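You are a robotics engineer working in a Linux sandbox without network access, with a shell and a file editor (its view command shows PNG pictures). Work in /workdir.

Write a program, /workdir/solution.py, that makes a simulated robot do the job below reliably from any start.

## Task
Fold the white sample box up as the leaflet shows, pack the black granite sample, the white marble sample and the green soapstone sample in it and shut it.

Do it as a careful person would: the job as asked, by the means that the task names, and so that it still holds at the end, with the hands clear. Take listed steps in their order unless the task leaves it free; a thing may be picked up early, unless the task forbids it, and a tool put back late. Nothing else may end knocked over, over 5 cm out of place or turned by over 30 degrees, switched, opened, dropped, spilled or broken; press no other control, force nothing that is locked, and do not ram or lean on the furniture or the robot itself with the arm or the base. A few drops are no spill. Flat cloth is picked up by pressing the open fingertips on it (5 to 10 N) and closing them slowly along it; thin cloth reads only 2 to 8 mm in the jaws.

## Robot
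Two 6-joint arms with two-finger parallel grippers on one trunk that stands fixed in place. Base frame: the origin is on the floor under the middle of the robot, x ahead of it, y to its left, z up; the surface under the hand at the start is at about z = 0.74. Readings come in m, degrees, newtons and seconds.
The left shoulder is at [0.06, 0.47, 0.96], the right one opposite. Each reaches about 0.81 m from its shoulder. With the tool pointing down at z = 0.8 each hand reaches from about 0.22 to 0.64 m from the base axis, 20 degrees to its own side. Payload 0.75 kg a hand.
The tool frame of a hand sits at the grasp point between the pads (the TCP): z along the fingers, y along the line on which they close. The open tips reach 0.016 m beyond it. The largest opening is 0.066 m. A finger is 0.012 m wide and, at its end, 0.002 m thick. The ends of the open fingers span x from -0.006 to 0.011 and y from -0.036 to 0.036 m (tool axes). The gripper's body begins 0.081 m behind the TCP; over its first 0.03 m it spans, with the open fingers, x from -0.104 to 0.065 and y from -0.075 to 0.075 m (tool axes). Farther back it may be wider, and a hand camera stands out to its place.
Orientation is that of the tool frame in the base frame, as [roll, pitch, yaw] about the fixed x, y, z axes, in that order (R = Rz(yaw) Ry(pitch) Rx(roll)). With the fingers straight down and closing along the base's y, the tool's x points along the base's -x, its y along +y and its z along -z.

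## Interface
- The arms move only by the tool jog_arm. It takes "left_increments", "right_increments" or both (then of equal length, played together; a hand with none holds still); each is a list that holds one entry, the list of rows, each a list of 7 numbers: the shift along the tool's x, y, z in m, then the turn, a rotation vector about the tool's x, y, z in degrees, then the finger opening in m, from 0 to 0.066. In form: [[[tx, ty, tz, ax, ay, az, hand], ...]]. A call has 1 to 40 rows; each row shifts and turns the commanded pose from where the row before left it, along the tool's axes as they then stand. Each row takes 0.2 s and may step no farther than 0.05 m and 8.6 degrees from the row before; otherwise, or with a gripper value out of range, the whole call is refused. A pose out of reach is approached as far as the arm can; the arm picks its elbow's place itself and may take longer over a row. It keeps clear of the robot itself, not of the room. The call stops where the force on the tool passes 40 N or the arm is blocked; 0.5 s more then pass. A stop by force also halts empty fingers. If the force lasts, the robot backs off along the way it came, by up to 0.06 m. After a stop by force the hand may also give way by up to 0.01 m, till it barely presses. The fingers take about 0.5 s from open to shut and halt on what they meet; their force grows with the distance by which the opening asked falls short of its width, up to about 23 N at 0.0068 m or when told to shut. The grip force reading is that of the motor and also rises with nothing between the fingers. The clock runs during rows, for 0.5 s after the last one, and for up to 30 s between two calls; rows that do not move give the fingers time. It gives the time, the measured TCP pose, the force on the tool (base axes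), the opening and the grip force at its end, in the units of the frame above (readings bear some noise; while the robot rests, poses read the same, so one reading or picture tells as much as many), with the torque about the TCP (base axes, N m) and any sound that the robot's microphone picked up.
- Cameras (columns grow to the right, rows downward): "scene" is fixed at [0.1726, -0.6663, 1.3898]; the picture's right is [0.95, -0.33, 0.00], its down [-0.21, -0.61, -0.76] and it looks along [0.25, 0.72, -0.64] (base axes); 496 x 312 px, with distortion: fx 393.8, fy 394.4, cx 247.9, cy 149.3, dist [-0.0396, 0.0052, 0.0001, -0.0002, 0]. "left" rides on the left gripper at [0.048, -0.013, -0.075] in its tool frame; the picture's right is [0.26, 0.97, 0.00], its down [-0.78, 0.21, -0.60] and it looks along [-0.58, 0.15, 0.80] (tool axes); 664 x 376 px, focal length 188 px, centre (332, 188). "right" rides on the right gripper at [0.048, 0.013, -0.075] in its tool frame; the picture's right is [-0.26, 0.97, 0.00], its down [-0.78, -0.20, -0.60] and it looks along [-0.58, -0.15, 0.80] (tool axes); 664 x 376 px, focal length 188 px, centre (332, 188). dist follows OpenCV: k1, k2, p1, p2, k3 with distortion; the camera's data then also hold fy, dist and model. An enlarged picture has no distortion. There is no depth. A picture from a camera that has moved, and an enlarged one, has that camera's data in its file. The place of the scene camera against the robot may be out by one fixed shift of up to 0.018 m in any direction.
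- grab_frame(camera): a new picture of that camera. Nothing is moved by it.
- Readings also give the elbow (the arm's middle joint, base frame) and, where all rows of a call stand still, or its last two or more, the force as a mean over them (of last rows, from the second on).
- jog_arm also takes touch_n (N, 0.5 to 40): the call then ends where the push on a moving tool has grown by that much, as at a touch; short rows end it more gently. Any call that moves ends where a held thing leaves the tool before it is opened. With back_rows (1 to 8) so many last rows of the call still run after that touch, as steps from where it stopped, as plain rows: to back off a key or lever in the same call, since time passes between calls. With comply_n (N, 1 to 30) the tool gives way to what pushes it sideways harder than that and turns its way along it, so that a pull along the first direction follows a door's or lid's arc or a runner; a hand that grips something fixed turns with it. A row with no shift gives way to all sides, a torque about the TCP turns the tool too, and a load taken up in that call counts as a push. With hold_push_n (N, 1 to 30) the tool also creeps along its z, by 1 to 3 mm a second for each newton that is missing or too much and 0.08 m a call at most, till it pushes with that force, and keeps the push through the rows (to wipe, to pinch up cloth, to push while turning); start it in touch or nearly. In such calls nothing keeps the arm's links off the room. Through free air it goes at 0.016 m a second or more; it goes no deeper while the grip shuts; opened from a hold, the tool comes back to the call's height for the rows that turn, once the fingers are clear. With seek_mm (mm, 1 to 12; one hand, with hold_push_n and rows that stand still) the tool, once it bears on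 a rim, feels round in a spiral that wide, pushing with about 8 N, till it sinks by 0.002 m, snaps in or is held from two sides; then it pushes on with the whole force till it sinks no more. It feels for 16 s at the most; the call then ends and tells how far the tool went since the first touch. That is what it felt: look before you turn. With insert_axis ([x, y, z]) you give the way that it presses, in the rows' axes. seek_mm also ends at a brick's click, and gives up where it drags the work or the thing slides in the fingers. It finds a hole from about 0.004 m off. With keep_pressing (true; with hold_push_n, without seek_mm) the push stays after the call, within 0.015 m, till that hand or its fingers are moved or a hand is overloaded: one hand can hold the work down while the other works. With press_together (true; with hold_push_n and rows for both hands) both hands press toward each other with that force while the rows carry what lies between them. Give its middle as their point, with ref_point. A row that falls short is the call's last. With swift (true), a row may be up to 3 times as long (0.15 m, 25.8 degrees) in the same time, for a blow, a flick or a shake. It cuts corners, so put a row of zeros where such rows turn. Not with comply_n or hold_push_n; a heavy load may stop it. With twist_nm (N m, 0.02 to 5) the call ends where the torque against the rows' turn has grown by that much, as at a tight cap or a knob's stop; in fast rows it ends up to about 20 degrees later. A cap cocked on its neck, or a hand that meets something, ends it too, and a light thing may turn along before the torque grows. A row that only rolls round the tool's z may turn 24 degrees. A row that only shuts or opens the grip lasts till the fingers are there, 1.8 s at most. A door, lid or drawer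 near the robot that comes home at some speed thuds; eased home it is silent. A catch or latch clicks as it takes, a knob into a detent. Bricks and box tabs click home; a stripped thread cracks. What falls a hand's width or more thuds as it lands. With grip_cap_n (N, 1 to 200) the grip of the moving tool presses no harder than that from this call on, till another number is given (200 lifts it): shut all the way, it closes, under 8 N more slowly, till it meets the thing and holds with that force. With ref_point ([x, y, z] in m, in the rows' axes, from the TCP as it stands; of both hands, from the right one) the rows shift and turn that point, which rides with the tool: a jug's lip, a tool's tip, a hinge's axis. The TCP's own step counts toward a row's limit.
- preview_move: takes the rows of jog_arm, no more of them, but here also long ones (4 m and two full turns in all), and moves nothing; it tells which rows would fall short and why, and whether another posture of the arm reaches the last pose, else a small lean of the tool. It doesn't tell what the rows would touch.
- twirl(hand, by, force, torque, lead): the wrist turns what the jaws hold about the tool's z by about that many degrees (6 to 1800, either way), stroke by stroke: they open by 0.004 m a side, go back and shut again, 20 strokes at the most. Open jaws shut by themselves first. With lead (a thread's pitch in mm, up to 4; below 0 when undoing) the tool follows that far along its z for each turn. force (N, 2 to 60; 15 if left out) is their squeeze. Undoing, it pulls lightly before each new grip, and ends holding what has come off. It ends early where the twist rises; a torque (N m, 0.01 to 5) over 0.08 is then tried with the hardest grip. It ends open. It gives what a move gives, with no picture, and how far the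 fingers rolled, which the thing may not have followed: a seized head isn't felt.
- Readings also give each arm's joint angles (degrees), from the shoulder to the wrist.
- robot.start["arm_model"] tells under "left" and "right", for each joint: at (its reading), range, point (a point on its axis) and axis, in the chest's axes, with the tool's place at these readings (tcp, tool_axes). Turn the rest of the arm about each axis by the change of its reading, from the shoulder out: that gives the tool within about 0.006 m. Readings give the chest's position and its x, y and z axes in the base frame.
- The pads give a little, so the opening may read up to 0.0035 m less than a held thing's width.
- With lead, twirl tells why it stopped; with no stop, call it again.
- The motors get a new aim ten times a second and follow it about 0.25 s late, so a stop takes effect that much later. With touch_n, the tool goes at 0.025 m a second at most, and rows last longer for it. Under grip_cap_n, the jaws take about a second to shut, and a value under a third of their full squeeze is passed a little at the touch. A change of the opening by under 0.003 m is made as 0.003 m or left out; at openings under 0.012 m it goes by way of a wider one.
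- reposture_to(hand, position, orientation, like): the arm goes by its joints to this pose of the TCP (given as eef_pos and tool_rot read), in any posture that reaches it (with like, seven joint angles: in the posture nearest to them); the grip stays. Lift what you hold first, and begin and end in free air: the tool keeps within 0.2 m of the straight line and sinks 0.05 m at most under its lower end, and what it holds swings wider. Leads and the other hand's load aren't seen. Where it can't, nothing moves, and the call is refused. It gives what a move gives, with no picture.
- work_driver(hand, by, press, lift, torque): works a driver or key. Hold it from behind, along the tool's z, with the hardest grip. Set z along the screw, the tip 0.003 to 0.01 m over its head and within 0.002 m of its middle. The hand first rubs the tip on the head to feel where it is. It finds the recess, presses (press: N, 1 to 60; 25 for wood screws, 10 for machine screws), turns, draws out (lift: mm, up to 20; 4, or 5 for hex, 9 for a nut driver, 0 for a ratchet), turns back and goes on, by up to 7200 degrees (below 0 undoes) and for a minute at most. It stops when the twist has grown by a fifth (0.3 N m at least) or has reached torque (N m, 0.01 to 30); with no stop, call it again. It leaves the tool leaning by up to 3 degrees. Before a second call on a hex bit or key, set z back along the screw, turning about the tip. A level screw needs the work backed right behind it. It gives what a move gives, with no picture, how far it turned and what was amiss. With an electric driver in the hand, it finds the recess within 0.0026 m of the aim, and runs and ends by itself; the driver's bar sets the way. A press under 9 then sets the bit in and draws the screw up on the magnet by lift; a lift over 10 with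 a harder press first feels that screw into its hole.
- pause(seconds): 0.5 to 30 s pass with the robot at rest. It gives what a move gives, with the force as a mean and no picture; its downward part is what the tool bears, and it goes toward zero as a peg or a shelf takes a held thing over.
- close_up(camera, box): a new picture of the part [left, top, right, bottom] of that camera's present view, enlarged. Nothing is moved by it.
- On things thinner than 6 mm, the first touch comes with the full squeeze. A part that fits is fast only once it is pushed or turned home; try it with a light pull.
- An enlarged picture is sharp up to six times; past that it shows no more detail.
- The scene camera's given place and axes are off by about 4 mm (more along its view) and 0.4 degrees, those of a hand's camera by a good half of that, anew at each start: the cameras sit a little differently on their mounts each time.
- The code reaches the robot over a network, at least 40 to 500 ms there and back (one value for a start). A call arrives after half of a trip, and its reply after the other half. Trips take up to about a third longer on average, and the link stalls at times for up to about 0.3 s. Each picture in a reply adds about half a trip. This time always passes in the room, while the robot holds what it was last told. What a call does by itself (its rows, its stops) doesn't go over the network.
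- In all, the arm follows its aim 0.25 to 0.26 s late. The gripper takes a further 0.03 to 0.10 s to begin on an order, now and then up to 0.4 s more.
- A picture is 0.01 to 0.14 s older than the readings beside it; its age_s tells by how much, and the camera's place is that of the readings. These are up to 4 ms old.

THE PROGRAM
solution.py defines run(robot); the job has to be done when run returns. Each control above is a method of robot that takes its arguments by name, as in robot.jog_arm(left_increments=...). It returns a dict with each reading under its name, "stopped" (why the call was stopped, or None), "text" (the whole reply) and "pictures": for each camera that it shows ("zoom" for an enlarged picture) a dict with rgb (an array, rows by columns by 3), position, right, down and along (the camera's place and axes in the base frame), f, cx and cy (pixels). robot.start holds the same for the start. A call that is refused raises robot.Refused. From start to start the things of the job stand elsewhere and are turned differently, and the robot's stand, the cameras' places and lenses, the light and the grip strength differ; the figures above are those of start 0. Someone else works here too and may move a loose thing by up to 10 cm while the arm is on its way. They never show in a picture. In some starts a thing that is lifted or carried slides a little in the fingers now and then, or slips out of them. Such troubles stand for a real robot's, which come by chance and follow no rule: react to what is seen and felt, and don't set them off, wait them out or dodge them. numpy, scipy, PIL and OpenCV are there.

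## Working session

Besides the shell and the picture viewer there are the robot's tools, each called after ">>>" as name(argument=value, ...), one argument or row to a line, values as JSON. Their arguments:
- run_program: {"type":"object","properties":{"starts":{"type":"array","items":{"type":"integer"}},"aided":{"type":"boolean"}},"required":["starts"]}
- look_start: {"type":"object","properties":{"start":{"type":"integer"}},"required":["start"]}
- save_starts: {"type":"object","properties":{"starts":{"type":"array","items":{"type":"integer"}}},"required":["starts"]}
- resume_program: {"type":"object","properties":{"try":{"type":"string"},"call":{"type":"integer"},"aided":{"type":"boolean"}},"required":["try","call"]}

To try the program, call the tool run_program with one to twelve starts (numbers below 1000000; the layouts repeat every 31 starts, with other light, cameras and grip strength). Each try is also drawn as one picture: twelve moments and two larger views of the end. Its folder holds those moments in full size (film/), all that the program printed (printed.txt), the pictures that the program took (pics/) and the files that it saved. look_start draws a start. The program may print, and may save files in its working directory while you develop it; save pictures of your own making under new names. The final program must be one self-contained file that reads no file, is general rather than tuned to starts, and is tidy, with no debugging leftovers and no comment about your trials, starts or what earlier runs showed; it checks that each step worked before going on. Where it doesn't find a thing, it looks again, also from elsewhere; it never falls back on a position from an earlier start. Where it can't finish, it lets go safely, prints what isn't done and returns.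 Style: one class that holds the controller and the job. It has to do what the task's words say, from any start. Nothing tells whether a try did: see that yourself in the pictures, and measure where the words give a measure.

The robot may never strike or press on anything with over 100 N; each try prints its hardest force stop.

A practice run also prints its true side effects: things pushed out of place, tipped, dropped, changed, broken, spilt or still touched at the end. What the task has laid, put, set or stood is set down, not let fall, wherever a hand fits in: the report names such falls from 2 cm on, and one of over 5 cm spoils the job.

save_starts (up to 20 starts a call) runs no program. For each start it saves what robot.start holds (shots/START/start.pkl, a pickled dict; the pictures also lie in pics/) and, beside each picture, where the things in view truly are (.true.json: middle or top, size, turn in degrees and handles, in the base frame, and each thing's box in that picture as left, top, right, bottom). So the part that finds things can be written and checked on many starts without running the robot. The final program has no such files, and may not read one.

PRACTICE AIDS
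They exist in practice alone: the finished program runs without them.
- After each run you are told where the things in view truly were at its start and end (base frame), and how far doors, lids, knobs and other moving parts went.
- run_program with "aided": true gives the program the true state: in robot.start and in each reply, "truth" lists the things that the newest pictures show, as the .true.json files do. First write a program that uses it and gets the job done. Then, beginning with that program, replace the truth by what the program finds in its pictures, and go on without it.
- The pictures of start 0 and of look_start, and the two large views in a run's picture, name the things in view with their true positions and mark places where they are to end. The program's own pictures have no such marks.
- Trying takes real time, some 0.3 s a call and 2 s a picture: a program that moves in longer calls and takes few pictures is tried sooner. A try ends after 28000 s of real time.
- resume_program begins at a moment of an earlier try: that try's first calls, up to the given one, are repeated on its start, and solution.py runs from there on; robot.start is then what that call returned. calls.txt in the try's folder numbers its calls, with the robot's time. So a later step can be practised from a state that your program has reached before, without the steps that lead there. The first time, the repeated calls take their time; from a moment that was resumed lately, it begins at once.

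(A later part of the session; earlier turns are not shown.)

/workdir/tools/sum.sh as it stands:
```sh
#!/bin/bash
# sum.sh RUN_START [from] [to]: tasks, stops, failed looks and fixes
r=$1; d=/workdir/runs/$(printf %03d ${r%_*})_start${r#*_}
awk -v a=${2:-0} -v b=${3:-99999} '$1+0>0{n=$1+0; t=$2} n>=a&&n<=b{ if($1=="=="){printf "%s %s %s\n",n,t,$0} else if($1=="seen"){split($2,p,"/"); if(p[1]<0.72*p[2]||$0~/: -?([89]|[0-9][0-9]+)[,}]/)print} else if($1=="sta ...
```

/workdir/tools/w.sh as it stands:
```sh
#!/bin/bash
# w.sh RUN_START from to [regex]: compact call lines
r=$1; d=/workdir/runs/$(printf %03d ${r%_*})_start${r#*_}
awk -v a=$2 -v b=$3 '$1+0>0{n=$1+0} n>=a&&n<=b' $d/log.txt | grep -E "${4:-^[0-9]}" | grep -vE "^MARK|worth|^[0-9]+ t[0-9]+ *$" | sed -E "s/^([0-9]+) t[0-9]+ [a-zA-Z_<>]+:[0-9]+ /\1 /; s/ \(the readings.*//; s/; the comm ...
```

>>> run_program(
  starts=[12,5,6,11,13,16,17,18],
  aided=true,
)

```text
start 12: the program ran to its end; ended at 637 s after 256 calls; force stops 1, the hardest at 40 N; side effects: none; picture: runs/056_start12/film.png
truly, at the start (base frame, m): white sample box middle [0.39, 0.095, 0.741], turned 156.0 degrees; black granite sample middle [0.523, 0.269, 0.749], turned -42.0 degrees; white sample box inside top [0.389, 0.093, 0.743], turned 156.0 degrees; white marble sample middle [0.372, 0.442, 0.749], turned 45.0 degrees; green soapstone sample middle [0.37, -0.454, 0.749], turned 88.0 degrees; white sample box back wall middle [0.352, 0.008, 0.741], turned to -0.0 degrees (shut 90.0, open 0.0); white sample box lid middle [0.317, -0.073, 0.741], turned to -0.0 degrees (shut 90.0, open 0.0); white sample box left lid wing middle [0.429, -0.126, 0.741], turned to 0.0 degrees (shut 90.0, open 0.0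); white sample box left back ear middle [0.475, -0.045, 0.741], turned to 0.0 degrees (shut 90.0, open 0.0); white sample box lid flap middle [0.283, -0.151, 0.741], turned to 0.0 degrees (shut 90.0, open 0.0); white sample box right lid wing middle [0.202, -0.026, 0.741], turned to 0.0 degrees (shut 90.0, open 0.0); white sample box right back ear middle [0.23, 0.063, 0.741], turned to 0.0 degrees (shut 90.0, open 0.0); white sample box left side middle [0.513, 0.041, 0.741], turned to 0.0 degrees (shut 90.0, open 0.0); white sample box inner wall middle [0.448, 0.228, 0.741], turned to 0.0 degrees (shut 90.0, open 0.0); white sample box right side middle [0.267, 0.148, 0.741], turned to 0.0 degrees (shut 90.0, open 0.0); white sample box wall top middle [0.438, 0.205, 0.741], turned to -0.0 degrees (shut 90.0, open 0.0)
truly, at the end (base frame, m): white sample box middle [0.402, 0.046, 0.742], turned 158.0 degrees; black granite sample middle [0.523, 0.269, 0.749], turned -42.0 degrees; white sample box inside top [0.401, 0.044, 0.743], turned 158.0 degrees; white marble sample middle [0.372, 0.442, 0.749], turned 45.0 degrees; green soapstone sample middle [0.37, -0.454, 0.749], turned 88.0 degrees; white sample box lid flap middle [0.302, -0.203, 0.742], turned to 0.0 degrees (shut 90.0, open 0.0); white sample box left lid wing middle [0.447, -0.173, 0.742], turned to 0.0 degrees (shut 90.0, open 0.0); white sample box wall top middle [0.427, 0.109, 0.787], turned to 76.2 degrees (shut 90.0, open 0.0); white sample box lid middle [0.333, -0.124, 0.742], turned to 0.1 degrees (shut 90.0, open 0.0); white sample box front wall middle [0.428, 0.112, 0.764], turned to 89.6 degrees (shut 90.0, open 0.0); white sample box inner wall middle [0.426, 0.106, 0.766], turned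 to 102.7 degrees (shut 90.0, open 0.0); white sample box right side middle [0.298, 0.088, 0.764], turned to 88.8 degrees (shut 90.0, open 0.0); white sample box right lid wing middle [0.217, -0.08, 0.742], turned to 0.3 degrees (shut 90.0, open 0.0); white sample box left back ear middle [0.454, -0.055, 0.764], turned to 76.5 degrees (shut 90.0, open 0.0); white sample box back wall middle [0.366, -0.042, 0.742], turned to -0.0 degrees (shut 90.0, open 0.0); white sample box left front ear middle [0.504, 0.078, 0.764], turned to 89.6 degrees (shut 90.0, open 0.0)
truly, parts that move: white sample box back wall turns from 90 (shut) to 0 (open) degrees: -0 at the start, -0.2 to 0.2 on the way, -0 at the end; white sample box lid turns from 90 (shut) to 0 (open) degrees: -0 at the start, -0.1 to 0.1 on the way, 0.1 at the end; white sample box left lid wing turns from 90 (shut) to 0 (open) degrees: 0 at the start, 0 to 0 on the way, 0 at the end; white sample box left back ear turns from 90 (shut) to 0 (open) degrees: 0 at the start, -78.2 to 150.2 on the way, 76.5 at the end; white sample box lid flap turns from 90 (shut) to 0 (open) degrees: 0 at the start, 0 to 0 on the way, 0 at the end; white sample box right lid wing turns from 90 (shut) to 0 (open) degrees: 0 at the start, 0 to 0.3 on the way, 0.3 at the end; white sample box right back ear turns from 90 (shut) to 0 (open) degrees: 0 at the start, -64.3 to 157.6 on the way, 80.5 at the end; white sample box left side turns from 90 (shut) to 0 (open) degrees: 0 at the start, 0 to 160.7 on the way, 90 at the end
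Not done: lock the front wall, fold the wings and the flap, pack the samples, shut the lid (the hands keep being stopped).

start 5: the program ran to its end; ended at 1297 s after 484 calls; force stops 1, the hardest at 40 N; side effects: none; picture: runs/056_start5/film.png
truly, at the start (base frame, m): white sample box middle [0.368, 0.093, 0.741], turned 157.0 degrees; black granite sample middle [0.432, 0.345, 0.749], turned 49.0 degrees; white sample box inside top [0.368, 0.091, 0.743], turned 157.0 degrees; white marble sample middle [0.498, 0.464, 0.749], turned 51.0 degrees; green soapstone sample middle [0.437, -0.265, 0.749], turned 76.0 degrees; white sample box inner wall middle [0.425, 0.227, 0.741], turned to 0.0 degrees (shut 90.0, open 0.0); white sample box back wall middle [0.332, 0.006, 0.741], turned to -0.0 degrees (shut 90.0, open 0.0); white sample box right front ear middle [0.282, 0.234, 0.741], turned to -0.0 degrees (shut 90.0, open 0.0); white sample box lid middle [0.297, -0.076, 0.741], turned to 0.0 degrees (shut 90.0, open 0.0); white sample box wall top middle [0.415, 0.203, 0.741], turned to -0.0 degrees (shut 90.0, open 0.0); white sample box front wall middle [0.405, 0.18, 0.741], turned to -0.0 degrees (shut 90.0, open 0.0); white sample box right back ear middle [0.209, 0.058, 0.741], turned to 0.0 degrees (shut 90.0, open 0.0); white sample box right lid wing middle [0.182, -0.031, 0.741], turned to 0.0 degrees (shut 90.0, open 0.0); white sample box lid flap middle [0.265, -0.154, 0.741], turned to 0.0 degrees (shut 90.0, open 0.0); white sample box right side middle [0.245, 0.145, 0.741], turned to 0.0 degrees (shut 90.0, open 0.0); white sample box left lid wing middle [0.411, -0.127, 0.741], turned to 0.0 degrees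 (shut 90.0, open 0.0)
truly, at the end (base frame, m): white sample box inside top [0.36, 0.104, 0.743], turned -152.0 degrees; white sample box wall top middle [0.327, 0.166, 0.787], turned to 89.2 degrees (shut 90.0, open 0.0); white sample box front wall middle [0.326, 0.169, 0.764], turned to 89.3 degrees (shut 90.0, open 0.0); white sample box lid flap middle [0.331, 0.159, 0.764], turned to 85.3 degrees (shut 90.0, open 0.0); white sample box left side middle [0.458, 0.158, 0.764], turned to 89.5 degrees (shut 90.0, open 0.0); white sample box left lid wing middle [0.454, 0.15, 0.767], turned to 99.5 degrees (shut 90.0, open 0.0); white sample box lid middle [0.362, 0.099, 0.784], turned to 94.4 degrees (shut 90.0, open 0.0); white sample box right side middle [0.261, 0.053, 0.764], turned to 89.5 degrees (shut 90.0, open 0.0); white sample box back wall middle [0.393, 0.041, 0.764], turned to 87.5 degrees (shut 90.0, open 0.0)
truly, parts that move: white sample box inner wall turns from 90 (shut) to 0 (open) degrees: 0 at the start, 0 to 109.9 on the way, 89.9 at the end; white sample box back wall turns from 90 (shut) to 0 (open) degrees: -0 at the start, -0.2 to 90.6 on the way, 87.5 at the end; white sample box right front ear turns from 90 (shut) to 0 (open) degrees: -0 at the start, -47.8 to 172 on the way, 89.6 at the end; white sample box lid turns from 90 (shut) to 0 (open) degrees: 0 at the start, -1.7 to 94.4 on the way, 94.4 at the end; white sample box wall top turns from 90 (shut) to 0 (open) degrees: -0 at the start, -0.1 to 96.8 on the way, 89.2 at the end; white sample box front wall turns from 90 (shut) to 0 (open) degrees: -0 at the start, -0.1 to 91 on the way, 89.3 at the end; white sample box right back ear turns from 90 (shut) to 0 (open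) degrees: 0 at the start, -47.8 to 172 on the way, 89.4 at the end; white sample box right lid wing turns from 90 (shut) to 0 (open) degrees: 0 at the start, 0 to 172 on the way, 99.2 at the end
FIX 223 [-2.7 -5.3  0.2] {'inner': -50}
The box is folded, packed and shut.

start 6: the program ran to its end; ended at 1317 s after 466 calls; force stops 1, the hardest at 40 N; side effects: none; picture: runs/056_start6/film.png
truly, at the start (base frame, m): white sample box middle [0.402, 0.101, 0.741], turned -162.0 degrees; black granite sample middle [0.353, 0.374, 0.749], turned -170.0 degrees; white sample box inside top [0.403, 0.099, 0.743], turned -162.0 degrees; white marble sample middle [0.506, 0.325, 0.749], turned 17.0 degrees; green soapstone sample middle [0.302, -0.411, 0.749], turned -154.0 degrees; white sample box inner wall middle [0.356, 0.239, 0.741], turned to 0.0 degrees (shut 90.0, open 0.0); white sample box wall top middle [0.364, 0.215, 0.741], turned to -0.0 degrees (shut 90.0, open 0.0); white sample box front wall middle [0.373, 0.19, 0.741], turned to -0.0 degrees (shut 90.0, open 0.0); white sample box right lid wing middle [0.344, -0.115, 0.741], turned to 0.0 degrees (shut 90.0, open 0.0); white sample box right back ear middle [0.305, -0.03, 0.741], turned to 0.0 degrees (shut 90.0, open 0.0); white sample box left front ear middle [0.499, 0.235, 0.741], turned to -0.0 degrees (shut 90.0, open 0.0); white sample box lid middle [0.46, -0.073, 0.741], turned to -0.0 degrees (shut 90.0, open 0.0); white sample box right front ear middle [0.245, 0.15, 0.741], turned to -0.0 degrees (shut 90.0, open 0.0); white sample box back wall middle [0.432, 0.012, 0.741], turned to -0.0 degrees (shut 90.0, open 0.0); white sample box right side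 middle [0.275, 0.058, 0.741], turned to 0.0 degrees (shut 90.0, open 0.0); white sample box lid flap middle [0.487, -0.153, 0.741], turned to 0.0 degrees (shut 90.0, open 0.0)
truly, at the end (base frame, m): white sample box middle [0.393, 0.012, 0.741], turned 168.0 degrees; white sample box inside top [0.392, 0.01, 0.743], turned 168.0 degrees; white sample box wall top middle [0.406, 0.079, 0.786], turned to 90.7 degrees (shut 90.0, open 0.0); white sample box front wall middle [0.407, 0.082, 0.764], turned to 89.3 degrees (shut 90.0, open 0.0); white sample box inner wall middle [0.406, 0.075, 0.764], turned to 88.4 degrees (shut 90.0, open 0.0); white sample box back wall middle [0.378, -0.059, 0.764], turned to 87.5 degrees (shut 90.0, open 0.0); white sample box lid flap middle [0.405, 0.071, 0.764], turned to 85.4 degrees (shut 90.0, open 0.0); white sample box right side middle [0.283, 0.035, 0.764], turned to 89.8 degrees (shut 90.0, open 0.0); white sample box right lid wing middle [0.29, 0.029, 0.768], turned to 99.7 degrees (shut 90.0, open 0.0); white sample box lid middle [0.391, 0.005, 0.784], turned to 94.2 degrees (shut 90.0, open 0.0); white sample box left side middle [0.502, -0.011, 0.764], turned to 89.7 degrees (shut 90.0, open 0.0)
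truly, parts that move: white sample box inner wall turns from 90 (shut) to 0 (open) degrees: 0 at the start, 0 to 110.2 on the way, 88.4 at the end; white sample box wall top turns from 90 (shut) to 0 (open) degrees: -0 at the start, -0.1 to 96.8 on the way, 90.7 at the end; white sample box front wall turns from 90 (shut) to 0 (open) degrees: -0 at the start, -0.1 to 92.5 on the way, 89.3 at the end; white sample box right lid wing turns from 90 (shut) to 0 (open) degrees: 0 at the start, 0 to 172 on the way, 99.7 at the end; white sample box right back ear turns from 90 (shut) to 0 (open) degrees: 0 at the start, -33.5 to 172 on the way, 90.8 at the end; white sample box left front ear turns from 90 (shut) to 0 (open) degrees: -0 at the start, -77.5 to 157.5 on the way, 89.6 at the end; white sample box lid turns from 90 (shut) to 0 (open) degrees: -0 at the start, -2 to 94.2 on the way, 94.2 at the end; white sample box right front ear turns from 90 (shut) to 0 (open) degrees: -0 at the start, -33.5 to 168.7 on the way, 89.6 at the end
The box is folded, packed and shut.

start 11: the program ran to its end; ended at 1201 s after 479 calls; force stops 1, the hardest at 40 N; side effects: none; picture: runs/056_start11/film.png
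truly, at the start (base frame, m): white sample box middle [0.38, -0.009, 0.741], turned -174.0 degrees; black granite sample middle [0.425, 0.262, 0.749], turned -35.0 degrees; white sample box inside top [0.38, -0.01, 0.743], turned -174.0 degrees; white marble sample middle [0.408, 0.409, 0.749], turned 128.0 degrees; green soapstone sample middle [0.557, -0.36, 0.749], turned -45.0 degrees; white sample box back wall middle [0.391, -0.102, 0.741], turned to -0.0 degrees (shut 90.0, open 0.0); white sample box right back ear middle [0.258, -0.117, 0.741], turned to 0.0 degrees (shut 90.0, open 0.0); white sample box inner wall middle [0.364, 0.136, 0.741], turned to 0.0 degrees (shut 90.0, open 0.0); white sample box lid middle [0.401, -0.191, 0.741], turned to 0.0 degrees (shut 90.0, open 0.0); white sample box right lid wing middle [0.278, -0.207, 0.741], turned to 0.0 degrees (shut 90.0, open 0.0); white sample box wall top middle [0.367, 0.111, 0.741], turned to -0.0 degrees (shut 90.0, open 0.0); white sample box right side middle [0.247, -0.024, 0.741], turned to 0.0 degrees (shut 90.0, open 0.0); white sample box left front ear middle [0.502, 0.103, 0.741], turned to -0.0 degrees (shut 90.0, open 0.0); white sample box front wall middle [0.37, 0.085, 0.741], turned to -0.0 degrees (shut 90.0, open 0.0); white sample box lid flap middle [0.41, -0.275, 0.741], turned to 0.0 degrees (shut 90.0, open 0.0); white sample box left back ear middle [0.524, -0.087, 0.741], turned to 0.0 degrees (shut 90.0, open 0.0)
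truly, at the end (base frame, m): white sample box inside top [0.408, -0.01, 0.743], turned -178.0 degrees; white sample box wall top middle [0.406, 0.06, 0.787], turned to 89.3 degrees (shut 90.0, open 0.0); white sample box back wall middle [0.41, -0.081, 0.764], turned to 87.5 degrees (shut 90.0, open 0.0); white sample box front wall middle [0.406, 0.063, 0.764], turned to 89.3 degrees (shut 90.0, open 0.0); white sample box inner wall middle [0.406, 0.056, 0.765], turned to 89.8 degrees (shut 90.0, open 0.0); white sample box lid flap middle [0.406, 0.052, 0.762], turned to 84.3 degrees (shut 90.0, open 0.0); white sample box lid middle [0.408, -0.015, 0.783], turned to 95.3 degrees (shut 90.0, open 0.0); white sample box right side middle [0.296, -0.011, 0.764], turned to 89.7 degrees (shut 90.0, open 0.0); white sample box left side middle [0.52, -0.006, 0.764], turned to 89.7 degrees (shut 90.0, open 0.0)
truly, parts that move: white sample box back wall turns from 90 (shut) to 0 (open) degrees: -0 at the start, -0.3 to 90.6 on the way, 87.5 at the end; white sample box right back ear turns from 90 (shut) to 0 (open) degrees: 0 at the start, -78.7 to 172 on the way, 89.4 at the end; white sample box inner wall turns from 90 (shut) to 0 (open) degrees: 0 at the start, 0 to 110.7 on the way, 89.8 at the end; white sample box lid turns from 90 (shut) to 0 (open) degrees: 0 at the start, -1.5 to 95.3 on the way, 95.3 at the end; white sample box right lid wing turns from 90 (shut) to 0 (open) degrees: 0 at the start, 0 to 172 on the way, 99.2 at the end; white sample box wall top turns from 90 (shut) to 0 (open) degrees: -0 at the start, -0.1 to 97.1 on the way, 89.3 at the end; white sample box right side turns from 90 (shut) to 0 (open) degrees: 0 at the start, 0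 to 160.9 on the way, 89.7 at the end; white sample box left front ear turns from 90 (shut) to 0 (open) degrees: -0 at the start, -76.9 to 162.8 on the way, 89.6 at the end
FIX 475 [-1.4  1.8 -0.4] {'flap': -17}
The box is folded, packed and shut.

start 13: the program ran to its end; ended at 1373 s after 527 calls; force stops 2, the hardest at 40 N; side effects: none; picture: runs/056_start13/film.png
truly, at the start (base frame, m): white sample box middle [0.452, 0.067, 0.741], turned 159.0 degrees; black granite sample middle [0.349, 0.349, 0.749], turned 32.0 degrees; white sample box inside top [0.451, 0.065, 0.743], turned 159.0 degrees; white marble sample middle [0.495, 0.314, 0.749], turned -8.0 degrees; green soapstone sample middle [0.514, -0.283, 0.749], turned 102.0 degrees; white sample box right front ear middle [0.361, 0.205, 0.741], turned to -0.0 degrees (shut 90.0, open 0.0); white sample box inner wall middle [0.503, 0.203, 0.741], turned to 0.0 degrees (shut 90.0, open 0.0); white sample box wall top middle [0.495, 0.179, 0.741], turned to -0.0 degrees (shut 90.0, open 0.0); white sample box front wall middle [0.485, 0.155, 0.741], turned to -0.0 degrees (shut 90.0, open 0.0); white sample box right side middle [0.327, 0.114, 0.741], turned to 0.0 degrees (shut 90.0, open 0.0); white sample box right lid wing middle [0.27, -0.063, 0.741], turned to 0.0 degrees (shut 90.0, open 0.0); white sample box right back ear middle [0.294, 0.027, 0.741], turned to 0.0 degrees (shut 90.0, open 0.0); white sample box lid middle [0.387, -0.105, 0.741], turned to -0.0 degrees (shut 90.0, open 0.0); white sample box back wall middle [0.419, -0.021, 0.741], turned to -0.0 degrees (shut 90.0, open 0.0); white sample box lid flap middle [0.357, -0.184, 0.741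], turned to 0.0 degrees (shut 90.0, open 0.0); white sample box left front ear middle [0.612, 0.11, 0.741], turned to -0.0 degrees (shut 90.0, open 0.0)
truly, at the end (base frame, m): white sample box inside top [0.4, 0.046, 0.743], turned -179.0 degrees; white sample box wall top middle [0.399, 0.116, 0.787], turned to 89.4 degrees (shut 90.0, open 0.0); white sample box front wall middle [0.399, 0.119, 0.764], turned to 89.3 degrees (shut 90.0, open 0.0); white sample box inner wall middle [0.399, 0.112, 0.765], turned to 89.6 degrees (shut 90.0, open 0.0); white sample box lid middle [0.4, 0.04, 0.787], turned to 92.5 degrees (shut 90.0, open 0.0); white sample box right lid wing middle [0.296, 0.042, 0.77], turned to 100.0 degrees (shut 90.0, open 0.0); white sample box right side middle [0.289, 0.046, 0.764], turned to 89.7 degrees (shut 90.0, open 0.0); white sample box back wall middle [0.401, -0.025, 0.764], turned to 87.3 degrees (shut 90.0, open 0.0); white sample box left side middle [0.512, 0.049, 0.764], turned to 89.5 degrees (shut 90.0, open 0.0)
truly, parts that move: white sample box right front ear turns from 90 (shut) to 0 (open) degrees: -0 at the start, -48.3 to 172 on the way, 89.6 at the end; white sample box inner wall turns from 90 (shut) to 0 (open) degrees: 0 at the start, -0.1 to 110.3 on the way, 89.6 at the end; white sample box wall top turns from 90 (shut) to 0 (open) degrees: -0 at the start, -0 to 97 on the way, 89.4 at the end; white sample box front wall turns from 90 (shut) to 0 (open) degrees: -0 at the start, -0.1 to 91.8 on the way, 89.3 at the end; white sample box right side turns from 90 (shut) to 0 (open) degrees: 0 at the start, 0 to 151.6 on the way, 89.7 at the end; white sample box right lid wing turns from 90 (shut)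 to 0 (open) degrees: 0 at the start, 0 to 172 on the way, 100 at the end; white sample box right back ear turns from 90 (shut) to 0 (open) degrees: 0 at the start, -48.2 to 172 on the way, 95.3 at the end; white sample box lid turns from 90 (shut) to 0 (open) degrees: -0 at the start, -1.6 to 92.8 on the way, 92.5 at the end
FIX 89 [ 3.   1.5 -0.6] {'sideL': -18}
The box is folded, packed and shut.

start 16: the program ran to its end; ended at 1181 s after 428 calls; force stops 0; side effects: none; picture: runs/056_start16/film.png
truly, at the start (base frame, m): white sample box middle [0.394, 0.033, 0.741], turned -159.0 degrees; black granite sample middle [0.345, 0.404, 0.749], turned 104.0 degrees; white sample box inside top [0.394, 0.031, 0.743], turned -159.0 degrees; white marble sample middle [0.469, 0.374, 0.749], turned -72.0 degrees; green soapstone sample middle [0.505, -0.401, 0.749], turned -116.0 degrees; white sample box right back ear middle [0.302, -0.102, 0.741], turned to 0.0 degrees (shut 90.0, open 0.0); white sample box back wall middle [0.427, -0.055, 0.741], turned to -0.0 degrees (shut 90.0, open 0.0); white sample box right side middle [0.268, -0.015, 0.741], turned to 0.0 degrees (shut 90.0, open 0.0); white sample box right lid wing middle [0.344, -0.185, 0.741], turned to 0.0 degrees (shut 90.0, open 0.0); white sample box lid middle [0.459, -0.139, 0.741], turned to -0.0 degrees (shut 90.0, open 0.0); white sample box right front ear middle [0.234, 0.076, 0.741], turned to -0.0 degrees (shut 90.0, open 0.0); white sample box front wall middle [0.36, 0.121, 0.741], turned to -0.0 degrees (shut 90.0, open 0.0); white sample box inner wall middle [0.342, 0.169, 0.741], turned to 0.0 degrees (shut 90.0, open 0.0); white sample box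 left front ear middle [0.485, 0.171, 0.741], turned to -0.0 degrees (shut 90.0, open 0.0); white sample box wall top middle [0.351, 0.145, 0.741], turned to -0.0 degrees (shut 90.0, open 0.0); white sample box lid flap middle [0.489, -0.218, 0.741], turned to 0.0 degrees (shut 90.0, open 0.0)
truly, at the end (base frame, m): white sample box middle [0.417, -0.039, 0.741], turned -179.0 degrees; white sample box inside top [0.417, -0.041, 0.743], turned -179.0 degrees; white sample box back wall middle [0.418, -0.112, 0.764], turned to 87.6 degrees (shut 90.0, open 0.0); white sample box lid middle [0.417, -0.046, 0.783], turned to 95.2 degrees (shut 90.0, open 0.0); white sample box right side middle [0.305, -0.041, 0.764], turned to 89.8 degrees (shut 90.0, open 0.0); white sample box wall top middle [0.416, 0.029, 0.787], turned to 85.7 degrees (shut 90.0, open 0.0); white sample box front wall middle [0.416, 0.033, 0.764], turned to 89.4 degrees (shut 90.0, open 0.0); white sample box inner wall middle [0.416, 0.026, 0.765], turned to 93.4 degrees (shut 90.0, open 0.0); white sample box lid flap middle [0.416, 0.021, 0.762], turned to 84.4 degrees (shut 90.0, open 0.0); white sample box left side middle [0.528, -0.037, 0.764], turned to 89.7 degrees (shut 90.0, open 0.0)
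truly, parts that move: white sample box right back ear turns from 90 (shut) to 0 (open) degrees: 0 at the start, -78.9 to 172 on the way, 92 at the end; white sample box back wall turns from 90 (shut) to 0 (open) degrees: -0 at the start, -0 to 90.7 on the way, 87.6 at the end; white sample box right side turns from 90 (shut) to 0 (open) degrees: 0 at the start, 0 to 161.2 on the way, 89.8 at the end; white sample box right lid wing turns from 90 (shut) to 0 (open) degrees: 0 at the start, 0 to 172 on the way, 99.9 at the end; white sample box lid turns from 90 (shut) to 0 (open) degrees: -0 at the start, -1.6 to 95.2 on the way, 95.2 at the end; white sample box right front ear turns from 90 (shut) to 0 (open) degrees: -0 at the start, -78.9 to 172 on the way, 89.6 at the end; white sample box front wall turns from 90 (shut) to 0 (open) degrees: -0 at the start, -0.1 to 91.3 on the way, 89.4 at the end; white sample box inner wall turns from 90 (shut) to 0 (open) degrees: 0 at the start, -0.1 to 110.4 on the way, 93.4 at the end
FIX 424 [-2.1 -2.2  0.1] {'flap': -17}
The box is folded, packed and shut.

start 17: the program ran to its end; ended at 1094 s after 411 calls; force stops 5, the hardest at 51 N; side effects: none; picture: runs/056_start17/film.png
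truly, at the start (base frame, m): white sample box middle [0.405, 0.047, 0.741], turned 157.0 degrees; black granite sample middle [0.562, 0.27, 0.749], turned 145.0 degrees; white sample box inside top [0.404, 0.046, 0.743], turned 157.0 degrees; white marble sample middle [0.573, 0.407, 0.749], turned -57.0 degrees; green soapstone sample middle [0.431, -0.325, 0.749], turned -50.0 degrees; white sample box inner wall middle [0.462, 0.181, 0.741], turned to 0.0 degrees (shut 90.0, open 0.0); white sample box wall top middle [0.452, 0.158, 0.741], turned to -0.0 degrees (shut 90.0, open 0.0); white sample box front wall middle [0.442, 0.134, 0.741], turned to -0.0 degrees (shut 90.0, open 0.0); white sample box right front ear middle [0.32, 0.189, 0.741], turned to -0.0 degrees (shut 90.0, open 0.0); white sample box right lid wing middle [0.218, -0.076, 0.741], turned to 0.0 degrees (shut 90.0, open 0.0); white sample box lid middle [0.333, -0.122, 0.741], turned to -0.0 degrees (shut 90.0, open 0.0); white sample box right back ear middle [0.245, 0.013, 0.741], turned to 0.0 degrees (shut 90.0, open 0.0); white sample box back wall middle [0.368, -0.04, 0.741], turned to -0.0 degrees (shut 90.0, open 0.0); white sample box right side middle [0.282, 0.1, 0.741], turned to 0.0 degrees (shut 90.0, open 0.0); white sample box lid flap middle [0.3, -0.199, 0.741], turned to 0.0 degrees (shut 90.0, open 0.0); white sample box left front ear middle [0.566, 0.084, 0.741], turned to -0.0 degrees (shut 90.0, open 0.0)
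truly, at the end (base frame, m): white sample box middle [0.437, 0.058, 0.742], turned 180.0 degrees; black granite sample middle [0.562, 0.27, 0.749], turned 145.0 degrees; white sample box inside top [0.437, 0.056, 0.743], turned 180.0 degrees; white marble sample middle [0.573, 0.407, 0.749], turned -57.0 degrees; green soapstone sample middle [0.431, -0.325, 0.749], turned -50.0 degrees; white sample box lid flap middle [0.436, -0.199, 0.759], turned to 68.4 degrees (shut 90.0, open 0.0); white sample box right lid wing middle [0.332, -0.128, 0.758], turned to 99.3 degrees (shut 90.0, open 0.0); white sample box wall top middle [0.437, 0.126, 0.787], turned to 89.2 degrees (shut 90.0, open 0.0); white sample box front wall middle [0.437, 0.13, 0.764], turned to 89.3 degrees (shut 90.0, open 0.0); white sample box inner wall middle [0.437, 0.122, 0.765], turned to 89.9 degrees (shut 90.0, open 0.0); white sample box lid middle [0.436, -0.126, 0.741], turned to 0.0 degrees (shut 90.0, open 0.0); white sample box right side middle [0.325, 0.058, 0.764], turned to 89.1 degrees (shut 90.0, open 0.0); white sample box left lid wing middle [0.54, -0.129, 0.758], turned to 100.2 degrees (shut 90.0, open 0.0); white sample box right back ear middle [0.35, -0.009, 0.764], turned to 93.2 degrees (shut 90.0, open 0.0); white sample box back wall middle [0.436, -0.037, 0.742], turned to -0.0 degrees (shut 90.0, open 0.0); white sample box left side middle [0.549, 0.057, 0.764], turned to 89.1 degrees (shut 90.0, open 0.0)
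truly, parts that move: white sample box inner wall turns from 90 (shut) to 0 (open) degrees: 0 at the start, -0.1 to 109.4 on the way, 89.9 at the end; white sample box wall top turns from 90 (shut) to 0 (open) degrees: -0 at the start, -0 to 96.8 on the way, 89.2 at the end; white sample box front wall turns from 90 (shut) to 0 (open) degrees: -0 at the start, -0.1 to 91.7 on the way, 89.3 at the end; white sample box right front ear turns from 90 (shut) to 0 (open) degrees: -0 at the start, -19.6 to 169.9 on the way, 89.6 at the end; white sample box right lid wing turns from 90 (shut) to 0 (open) degrees: 0 at the start, 0 to 172 on the way, 99.3 at the end; white sample box lid turns from 90 (shut) to 0 (open) degrees: -0 at the start, -0.1 to 1.5 on the way, 0 at the end; white sample box right back ear turns from 90 (shut) to 0 (open) degrees: 0 at the start, -46.1 to 172 on the way, 93.2 at the end; white sample box back wall turns from 90 (shut) to 0 (open) degrees: -0 at the start, -0.2 to 1.1 on the way, -0 at the end
Not done: pack the samples, shut the lid (failed to pack the black granite sample).

start 18: the program ran to its end; ended at 1469 s after 498 calls; force stops 1, the hardest at 40 N; side effects: none; picture: runs/056_start18/film.png
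truly, at the start (base frame, m): white sample box middle [0.396, 0.019, 0.741], turned -171.0 degrees; black granite sample middle [0.347, 0.387, 0.749], turned -31.0 degrees; white sample box inside top [0.397, 0.017, 0.743], turned -171.0 degrees; white marble sample middle [0.459, 0.362, 0.749], turned -65.0 degrees; green soapstone sample middle [0.307, -0.311, 0.749], turned 130.0 degrees; white sample box inner wall middle [0.374, 0.163, 0.741], turned to 0.0 degrees (shut 90.0, open 0.0); white sample box wall top middle [0.378, 0.138, 0.741], turned to -0.0 degrees (shut 90.0, open 0.0); white sample box right back ear middle [0.279, -0.094, 0.741], turned to 0.0 degrees (shut 90.0, open 0.0); white sample box right side middle [0.264, -0.002, 0.741], turned to 0.0 degrees (shut 90.0, open 0.0); white sample box front wall middle [0.382, 0.112, 0.741], turned to -0.0 degrees (shut 90.0, open 0.0); white sample box right lid wing middle [0.303, -0.184, 0.741], turned to 0.0 degrees (shut 90.0, open 0.0); white sample box left front ear middle [0.514, 0.135, 0.741], turned to -0.0 degrees (shut 90.0, open 0.0); white sample box back wall middle [0.411, -0.074, 0.741], turned to -0.0 degrees (shut 90.0, open 0.0); white sample box right front ear middle [0.249, 0.094, 0.741], turned to -0.0 degrees (shut 90.0, open 0.0); white sample box lid middle [0.425, -0.162, 0.741], turned to -0.0 degrees (shut 90.0, open 0.0); white sample box left side middle [0.529, 0.04, 0.741], turned to 0.0 degrees (shut 90.0, open 0.0)
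truly, at the end (base frame, m): white sample box inside top [0.403, 0.044, 0.743], turned 179.0 degrees; white sample box wall top middle [0.404, 0.114, 0.787], turned to 89.2 degrees (shut 90.0, open 0.0); white sample box front wall middle [0.404, 0.118, 0.764], turned to 89.3 degrees (shut 90.0, open 0.0); white sample box lid flap middle [0.404, 0.106, 0.771], turned to 87.9 degrees (shut 90.0, open 0.0); white sample box inner wall middle [0.404, 0.111, 0.765], turned to 89.9 degrees (shut 90.0, open 0.0); white sample box right lid wing middle [0.298, 0.044, 0.771], turned to 99.8 degrees (shut 90.0, open 0.0); white sample box lid middle [0.402, 0.039, 0.788], turned to 91.5 degrees (shut 90.0, open 0.0); white sample box right side middle [0.291, 0.048, 0.764], turned to 89.6 degrees (shut 90.0, open 0.0); white sample box back wall middle [0.401, -0.027, 0.764], turned to 87.3 degrees (shut 90.0, open 0.0); white sample box left side middle [0.514, 0.043, 0.764], turned to 89.4 degrees (shut 90.0, open 0.0)
truly, parts that move: white sample box inner wall turns from 90 (shut) to 0 (open) degrees: 0 at the start, -0.1 to 109.4 on the way, 89.9 at the end; white sample box wall top turns from 90 (shut) to 0 (open) degrees: -0 at the start, -0 to 97 on the way, 89.2 at the end; white sample box right back ear turns from 90 (shut) to 0 (open) degrees: 0 at the start, -78.6 to 172 on the way, 96.9 at the end; white sample box right side turns from 90 (shut) to 0 (open) degrees: 0 at the start, 0 to 160.8 on the way, 89.6 at the end; white sample box front wall turns from 90 (shut) to 0 (open) degrees: -0 at the start, -0.1 to 90.8 on the way, 89.3 at the end; white sample box right lid wing turns from 90 (shut) to 0 (open) degrees: 0 at the start, 0 to 172 on the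 way, 99.8 at the end; white sample box left front ear turns from 90 (shut) to 0 (open) degrees: -0 at the start, -75.9 to 163 on the way, 89.6 at the end; white sample box back wall turns from 90 (shut) to 0 (open) degrees: -0 at the start, -0.5 to 90.8 on the way, 87.3 at the end
The box is folded, packed and shut.
```

```bash
cd /workdir; bash tools/sum.sh 56_12 | tail -n 12; echo; W=190 bash tools/w.sh 56_12 232 256 | tail -n 42
```

```text
230 travel R tip 113,12,128 miss 2,13,43 F 0,-7,-3 g50.4 !! right hand out of reach, approached as far as the arm can: row 1 (row 1: the arm would meet the other arm; sho
234 free_hands R tip 114,10,141 miss 1,-2,2 F -0,-12,-1 g50.4 !! right hand out of reach, approached as far as the arm can: row 1 (row 1: the arm would meet the other arm
235 travel R tip 114,10,141 miss 182,-370,-73 F -0,-12,-2 g50.4 !! right hand out of reach, approached as far as the arm can: row 1 (row 1: the arm would meet the other a
236 travel R tip 114,10,141 miss -0,-3,-19 F -1,-13,-2 g50.4 !! right hand out of reach, approached as far as the arm can: row 1 (row 1: the arm would meet the other arm;
240 free_hands R tip 115,13,148 miss 1,2,-4 F -0,-2,-6 g50.4 !! right hand out of reach, approached as far as the arm can: row 1 (row 1: the arm would meet the other arm;
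241 travel R tip 116,12,149 miss 183,-368,-65 F -0,-1,-6 g50.4 !! right hand out of reach, approached as far as the arm can: row 1 (row 1: the arm would meet the other ar
242 travel R tip 116,12,149 miss 1,-8,-18 F 0,-0,-5 g50.4 !! right hand out of reach, approached as far as the arm can: row 1 (row 1: the arm would meet the other arm; sh
246 free_hands R tip 118,12,158 miss 2,-0,-2 F -0,-0,-5 g50.4 !! right hand out of reach, approached as far as the arm can: row 1 (row 1: the arm would meet the other arm
247 travel R tip 118,12,159 miss 186,-369,-55 F 0,0,-5 g50.4 !! right hand out of reach, approached as far as the arm can: row 1 (row 1: the arm would meet the other arm;
248 travel R tip 118,12,160 miss 0,-2,-18 F -0,-0,-4 g50.4 !! right hand out of reach, approached as far as the arm can: row 1 (row 1: the arm would meet the other arm; s
252 free_hands R tip 119,10,173 miss 1,-1,2 F -0,-5,-3 g50.4 !! right hand out of reach, approached as far as the arm can: row 1 (row 1: the arm would meet the other arm;
END {front: 89.6, top: 76.2, inner: 102.7, back: -0.0, lid: 0.1, flap: 0.0, sideR: 88.8, front earR: 89.6, wingR: 0.3, back earL: 76.5, wingL: 0.0} cpu 149

232 free_hands L tip -19,-48,107 miss 0,1,4 F -2,1,-5 g64.1 
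233 set_gap R tip 113,12,129 miss 0,-0,1 F 0,-6,-3 g50.4 
234 free_hands R tip 114,10,141 miss 1,-2,2 F -0,-12,-1 g50.4 !! right hand out of reach, approached as far as the arm can: row 1 (row 1: the arm would meet the other arm; short by 0.005 m a
235 travel R tip 114,10,141 miss 182,-370,-73 F -0,-12,-2 g50.4 !! right hand out of reach, approached as far as the arm can: row 1 (row 1: the arm would meet the other arm; short by 0.031 m
236 travel R tip 114,10,141 miss -0,-3,-19 F -1,-13,-2 g50.4 !! right hand out of reach, approached as far as the arm can: row 1 (row 1: the arm would meet the other arm; short by 0.028 m an
237 set_gap L tip -20,-48,109 miss -0,0,0 F -3,0,-4 g64.1 
238 free_hands L tip -20,-46,126 miss -0,2,7 F -6,2,-2 g64.1 
239 set_gap R tip 114,10,142 miss 0,0,0 F -1,-11,-2 g50.4 
240 free_hands R tip 115,13,148 miss 1,2,-4 F -0,-2,-6 g50.4 !! right hand out of reach, approached as far as the arm can: row 1 (row 1: the arm would meet the other arm; short by 0.005 m an
241 travel R tip 116,12,149 miss 183,-368,-65 F -0,-1,-6 g50.4 !! right hand out of reach, approached as far as the arm can: row 1 (row 1: the arm would meet the other arm; short by 0.027 m 
242 travel R tip 116,12,149 miss 1,-8,-18 F 0,-0,-5 g50.4 !! right hand out of reach, approached as far as the arm can: row 1 (row 1: the arm would meet the other arm; short by 0.027 m and 1
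243 set_gap L tip -20,-45,127 miss -0,0,0 F -7,3,-2 g64.1 
244 free_hands L tip -21,-45,142 miss -1,1,4 F 0,0,-4 g64.1 
245 set_gap R tip 116,12,150 miss -0,-0,1 F 0,-2,-4 g50.4 
246 free_hands R tip 118,12,158 miss 2,-0,-2 F -0,-0,-5 g50.4 !! right hand out of reach, approached as far as the arm can: row 1 (row 1: the arm would meet the other arm; short by 0.005 m a
247 travel R tip 118,12,159 miss 186,-369,-55 F 0,0,-5 g50.4 !! right hand out of reach, approached as far as the arm can: row 1 (row 1: the arm would meet the other arm; short by 0.031 m an
248 travel R tip 118,12,160 miss 0,-2,-18 F -0,-0,-4 g50.4 !! right hand out of reach, approached as far as the arm can: row 1 (row 1: the arm would meet the other arm; short by 0.029 m and 
249 set_gap L tip -21,-44,143 miss -0,0,0 F -2,0,-4 g64.1 
250 free_hands L tip -21,-44,159 miss 0,0,5 F -0,0,-5 g64.1 
251 set_gap R tip 118,11,161 miss -0,-1,1 F 1,-1,-5 g50.4 
252 free_hands R tip 119,10,173 miss 1,-1,2 F -0,-5,-3 g50.4 !! right hand out of reach, approached as far as the arm can: row 1 (row 1: the arm would meet the other arm; short by 0.004 m an
253 travel L tip 174,-234,221 miss -1,-1,7 F -7,2,1 g64.1 
254 travel R tip -65,378,221 miss 3,-3,7 F -5,-6,1 g50.4 
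255 _run_code 
256 _run_code scene 
```

```bash
cd /workdir && bash tools/sum.sh 56_17 | tail -n 25; cat src/30_plan.py
```

```text
97 t300 front earR 0;
 seen 50/96 v20 [ 3.8 -4.4 -0.1] {}
 seen 51/90 v22 [ 4.2 -4. -0.2] {}
120 t370 front earL 0; 134 t411 back earL 0; 148 t449 back earR 0; 163 t496 inner 0; 193 t579 == tuck the inner wall down 0;
 seen 101/103 v34 [10.4 -5.4 -1.3] {inner: -3, sideL: -10, front earL: -6}
 seen 48/59 v35 [ 4.3 -2.9 -1.1] {inner: -3, sideL: -10, front earL: -6}
230 t663 == click the tabs home 0;
234 press_tabs L tip 2,-68,49 miss 2,-1,1 F 4,-3,13 g0.0 top=81.0 inner=98.0 box 416,50,175 !! heard: click, click
238 t685 back earL 0;
 seen 49/72 v39 [ 2.7 -6.1 -0.6] {top: -7, inner: 7}
248 poke R tip -100,31,17 miss -8,-3,-53 F -6,-8,-6 g0.0 back earL=165.2 !! right hand out of reach, approached as far as the arm can: row 2 (row 2: the arm would meet th
249 free_hands L tip 34,-2,6 miss -2,-0,3 F -2,1,-0 g0.0 back earL=155.4 box 422,52,175 !! left force at 51 N
251 free_hands R tip -99,31,17 miss 0,0,-83 F -1,0,-0 g0.0 !! right hand out of reach, approached as far as the arm can: row 1 (row 1: the arm would meet the other arm; s
256 t729 back earR 0; 271 t777 == place the box 0; 272 t779 wingL 0; 296 t855 wingR 0; 320 t907 wingR 1; 332 t935 flap 0; 355 t982 == place the box 0; 356 t984 == pack the black granite sample 0;
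359 travel L tip -25,-512,59 miss -64,88,-8 F 7,1,0 g65.9 !! left force at 40 N
366 t1019 == pack the black granite sample 1;
369 travel L tip -48,-464,84 miss -87,136,17 F 7,1,-1 g65.9 !! left arm was blocked; the commanded pose is now the measured one
376 t1040 == pack the black granite sample 2;
378 travel L tip -43,-473,88 miss -79,127,21 F 4,-0,0 g65.9 !! left arm was blocked; the commanded pose is now the measured one
385 t1052 == pack the black granite sample 3;
387 travel L tip -22,-507,83 miss -57,93,16 F 4,1,-0 g65.9 !! left force at 40 N
388 travel L tip -12,-498,72 miss 22,-10,-19 F -7,-2,-4 g65.9 !! left force at 40 N
394 t1064 == pack the black granite sample 4;
396 travel L tip -6,-477,99 miss -42,123,32 F -0,0,1 g65.9 !! left arm was blocked (hand on something outside); the commanded pose is now the measured one
END {front: 89.3, top: 89.2, inner: 89.9, back: -0.0, lid: 0.0, flap: 68.4, sideR: 89.1, front earR: 89.6, back earR: 93.2, wingR: 99.3, wingL: 100.2} cpu 235
    # ---------------------------------------------------------------- room for the hands

    @staticmethod
    def hand_corners(gap):
        """Points on the outline of a hand, in its tool frame."""
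        blocks = [corner for block in HAND_BLOCKS for corner in itertools.product(
            *(np.linspace(low, high, 2 + (high - low) // 60) for low, high in zip(*block)))]
        fingers = [(4.5 + sx * width, sy * (gap / 2 / MM + y), 16 - back) for back, width, thick in FINGER
                   for sx in (1, -1) for sy in (1, -1) for y in (0, thick)]
        return np.array(blocks + fingers) * MM

    @staticmethod
    def hand_distance(points, gap, spare=0.0):
        """How far points given in the tool frame lie outside the hand; the last stretch of the fingers is spared."""
        x, y, z = (points[..., k] / np.float32(MM) for k in range(3))
        back, aside = 16 - z, np.abs(y) - gap / 2 / MM
        distance = np.maximum.reduce([spare / MM - back, back - 92, -aside, aside - 25, (aside - 2 - 0.42 * back) * 0.92,
                                      np.abs(x - 4.5) - 30, (np.abs(x - 4.5) - 5 - 0.36 * back) * 0.94])
        for low, high in HAND_BLOCKS:
            np.minimum(distance, np.maximum.reduce([low[0] - x, x - high[0], low[1] - y, y - high[1],
                                                    low[2] - z, z - high[2]]), out=distance)
        return distance * MM

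    def arm_points(self, hand, pose=None, gap=None):
        """Points on a hand and its forearm, as it stands or in a pose."""
        q = self.joints[hand] if pose is None else self.readings_for(hand, pose)[0]
        pose, points, _ = self.true_chain(hand, q)
        corners = self.hand_corners(self.gap[hand] if gap is None else gap)
        ring = np.vstack([np.eye(3), -np.eye(3)]) * 0.03
        forearm = [points[3] + share * (points[2] - points[3]) + ring for share in (0, 0.15, 0.3, 0.5, 0.75)]
        return np.vstack([carry(pose, corners)] + forearm)

    def card_points(self, folds=None, without=()):
        """Points on the stones and on the panels that stand off the table."""
        poses = self.panel_poses(folds)
        points = np.vstack([carry(poses[name], self.skin[name]) for name in NAMES if name not in without]
                           + [carry(pose, self.skin["stone"]) for name, pose in self.stones.items() if name not in without])
        return points[points[:, 2] > TABLE + 6 * MM]

    @staticmethod
    def model_skin():
        """For each panel, points in its middle plane: close together on its outline, sparse inside."""
        skin = {"stone": np.mgrid[-1:1:8j, -1:1:6j, 1:1:1j].reshape(3, -1).T * STONE / 2}
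        for name, (_, _, _, outline, _) in PANELS.items():
            corners = np.array(outline)
            rim = [np.linspace(a, b, int(np.linalg.norm(b - a) / 8) + 1, endpoint=False)
                   for a, b in zip(corners, np.roll(corners, -1, 0))]
            low, high = corners.min(0), corners.max(0)
            grid = np.mgrid[low[0] + 11:high[0] - 5:15, low[1] + 11:high[1] - 5:15].reshape(2, -1).T
            flat = np.vstack(rim + [grid[Job.outside_by(name, grid * MM) < 0]])
            skin[name] = np.c_[flat * MM, np.full(len(flat), CARD / 2)]
        return skin

    def leaflet_distance(self, points):
        if self.leaflet is None:
            return np.ones(points.shape[:-1])
        local = carry(np.linalg.inv(self.leaflet), points)
        return np.maximum.reduce([local[..., 2], np.abs(local[..., 0]) - 0.21, local[..., 1] - 0.3])

    def table_room(self, poses):
        return (poses[..., 2, :3] @ self.hull.T).min(-1) + poses[..., 2, 3] - TABLE - 8 * MM

    def open_room(self, poses):
        """How far a hand in these poses keeps from the table, the robot's body and the leaflet, less the margins."""
        corners = self.hull @ np.swapaxes(poses[..., :3, :3], -1, -2) + poses[..., None, :3, 3]
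        body = np.maximum(corners[..., 0] - BODY_FRONT, corners[..., 2] - BODY_TOP)
        return np.minimum(np.minimum(body, self.leaflet_distance(corners) - 12 * MM).min(-1), self.table_room(poses))

    def narrow(self, room, poses, gap, points, margin, spare=0.0):
        """Lowers the room of each pose to the hand's distance from some points, less a margin."""
        alive = np.flatnonzero(room > -10 * MM)
        if len(points) and len(alive):
            low, high = poses[alive, :3, 3].min(0) - 0.24, poses[alive, :3, 3].max(0) + 0.24
            points = points[((points > low) & (points < high)).all(1)].astype("f4")
            for part in np.array_split(alive, 1 + len(alive) * len(points) // 200000):
                local = (points - poses[part, None, :3, 3].astype("f4")) @ poses[part, :3, :3].astype("f4")
                room[part] = np.minimum(room[part], self.hand_distance(local, gap, spare).min(1, initial=1) - margin)

    def room(self, hand, poses, gap, near=(), far=(), spare=0.0, reach=True):
        """The clearance of a hand in each of many poses, less the margin that each kind of obstacle calls for.

        near are points of things that the hand works among, far are points of things to stay well clear of.
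        """
        room = self.open_room(poses)
        if reach:
            room = np.minimum(room, 0.2 * (self.readings_for(hand, poses)[1] - 2 * DEG))
        self.narrow(room, poses, gap, near, 2.5 * MM, spare)
        self.narrow(room, poses, gap, far, 15 * MM)
        return room

    @staticmethod
    def attitudes(most=60, pitch=10, rolls=12):
        """Tool orientations that lean up to so many degrees from straight down."""
        leans = [(a, b, 0) for a in range(-most, most + 1, pitch) for b in range(-most, most + 1, pitch)
                 if np.hypot(a, b) <= most + 1]
        spins = Rotation.from_rotvec(np.outer(np.arange(rolls) * 2 * np.pi / rolls, EZ)).as_matrix()
        axes = Rotation.from_rotvec(np.array(leans) * DEG).as_matrix()[:, None] @ spins @ np.diag([-1.0, 1, -1])
        return axes.reshape(-1, 3, 3)

    @staticmethod
    def poses_at(point, axes, local=TIP):
        """Tool poses with these axes that have the tool's point local at a point of the room."""
        origin = point - (axes @ local[..., None])[..., 0]
        poses = np.zeros(origin.shape[:-1] + (4, 4))
        poses[..., :3, :3], poses[..., :3, 3], poses[..., 3, 3] = axes, origin, 1
        return poses

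    def spot(self, x, y, z):
        """A point of the box's frame, given in mm, in the room."""
        return carry(self.box(), np.array([x, y, z]) * MM)

    def place(self, point, down, closing, local=TIP):
        """The tool's pose with its point local at a point of the box's frame (mm), along and closing as given there."""
        z = unit(down)
        y = unit(closing - z * (z @ closing))
        axes = np.c_[np.cross(y, z), y, z]
        return self.box() @ frame(axes, np.array(point) * MM - axes @ local)

    def others(self, hand):
        """Points on the other arm."""
        return self.arm_points(OTHER[hand])

    def joint_path(self, hand, start, end, pace):
        """Joint readings, one per row, straight in the joints; the last rows are short."""
        shift = np.linalg.norm(self.chain(hand, start)[0][:3, 3] - self.chain(hand, end)[0][:3, 3])
        count = int(np.ceil(max(shift / pace, np.abs(end - start).max() / (7 * DEG), 1e-3)))
        return [start + (end - start) * share / count for share in np.r_[1:count, count - 0.4, count - 0.1, count]]

    def route(self, hand, pose, gaps):
        """The joint readings by which a hand goes to a pose: straight out from among things, across, and straight in.

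        gaps are its openings on the way out and on the way in. Also returns the poses on the way across.
        """
        near, far = self.card_points(), self.others(hand)

        def clearance(poses, widths):
            room = np.min([self.room(hand, poses, width, near, far, reach=False) for width in widths], 0)
            return np.minimum(room, poses[:, 2, 3] + poses[:, 2, :3] @ TIP - TABLE - CARD)

        def outlets(start, width):
            found = []
            for size, up in [(0, 1)] + list(itertools.product((0.03, 0.06, 0.1, 0.16), (1, 0.5, 0))):
                away = size * unit(up * EZ - (1 - up) * start[:3, 2])
                leg = np.array([frame(origin=share * away) @ start for share in np.linspace(0, 1, 2 + int(size / 0.012))])
                q, slack = self.readings_for(hand, leg)
                if slack.min() > 0 and np.abs(np.diff(q, axis=0)).max() < 40 * DEG or size == 0:
                    room = clearance(leg, [width])
                    found.append((size + 0.01 * (1 - up) + 30 * max(0, min(room[0], 4 * MM) - room.min() - 1 * MM), q[-1]))
            return found

        def crossing(length, *stops):
            path = [q for a, b in zip(stops, stops[1:]) for q in self.joint_path(hand, a, b, 0.02)]
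            poses = np.array([self.true_chain(hand, q)[0] for q in [stops[0]] + path])
            room = clearance(poses, set(gaps)).min()
            return Route(length + 15 * max(0, 0.02 - room), length, room, stops, poses)

        best, ends = None, itertools.product(outlets(self.tool(hand), gaps[0]), outlets(pose, gaps[1]))
        for (out, first), (back, second) in sorted(ends, key=lambda pair: pair[0][0] + pair[1][0]):
            if best is None or out + back < best.cost:
                best = min(filter(None, (best, crossing(out + back, first, second))), key=lambda route: route.cost)
        if best.room < 0:
            (first, second), worst = best.stops, best.poses[clearance(best.poses, set(gaps)).argmin()]
            shifts = [size * unit(way) for size in (0.05, 0.1) for way in itertools.product((-1, 0, 1), (-1, 0, 1), (0, 1))]
            vias, slack = self.readings_for(hand, np.array([frame(origin=shift) @ worst for shift in shifts]))
            best = min([best] + [crossing(best.length + 0.05, first, via, second) for via in vias[slack > 0]],
                       key=lambda route: route.cost)
        return [self.goal[hand], *best.stops, self.readings_for(hand, pose)[0]], best.poses

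    def travel(self, hand, pose, gap=None, insist=True):
        """Takes the hand to a pose through free air. insist lets it send the other hand away if that bars the way."""
        if self.readings_for(hand, pose)[1] < 0:
            raise Upset(f"the {hand} hand cannot reach where it is needed")
        gaps = self.gap[hand], self.gap[hand] if gap is None else gap
        stops, across = self.route(hand, pose, gaps)
        room = np.ones(len(across))
        self.narrow(room, across, max(gaps), self.others(hand), 6 * MM)
        if insist and room.min() < 0 and not self.holds_stone(OTHER[hand]):
            log("   barred", room.min())
            self.park(OTHER[hand])
            stops, _ = self.route(hand, pose, gaps)
        before, points = self.joints[hand], []
        for leg, (a, b) in enumerate(zip(stops, stops[1:])):
            if np.abs(b - (before if leg == 0 else a)).max() > 1e-4 or leg == 1:
                path = self.joint_path(hand, a, b, 0.04 if 0 < leg < len(stops) - 2 else 0.02)
                points += [(q, np.zeros(6), gaps[leg > 0]) for q in path]
        try:
            self.play({hand: self.rows_for(hand, points)})
        except Upset:
            passed = np.argmin([np.abs(point[0] - self.joints[hand]).sum() for point in points])
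            self.play({hand: self.rows_for(hand, points[max(passed - 3, 0):passed + 1][::-1])})
            raise
        self.learn_friction(hand, before)
```

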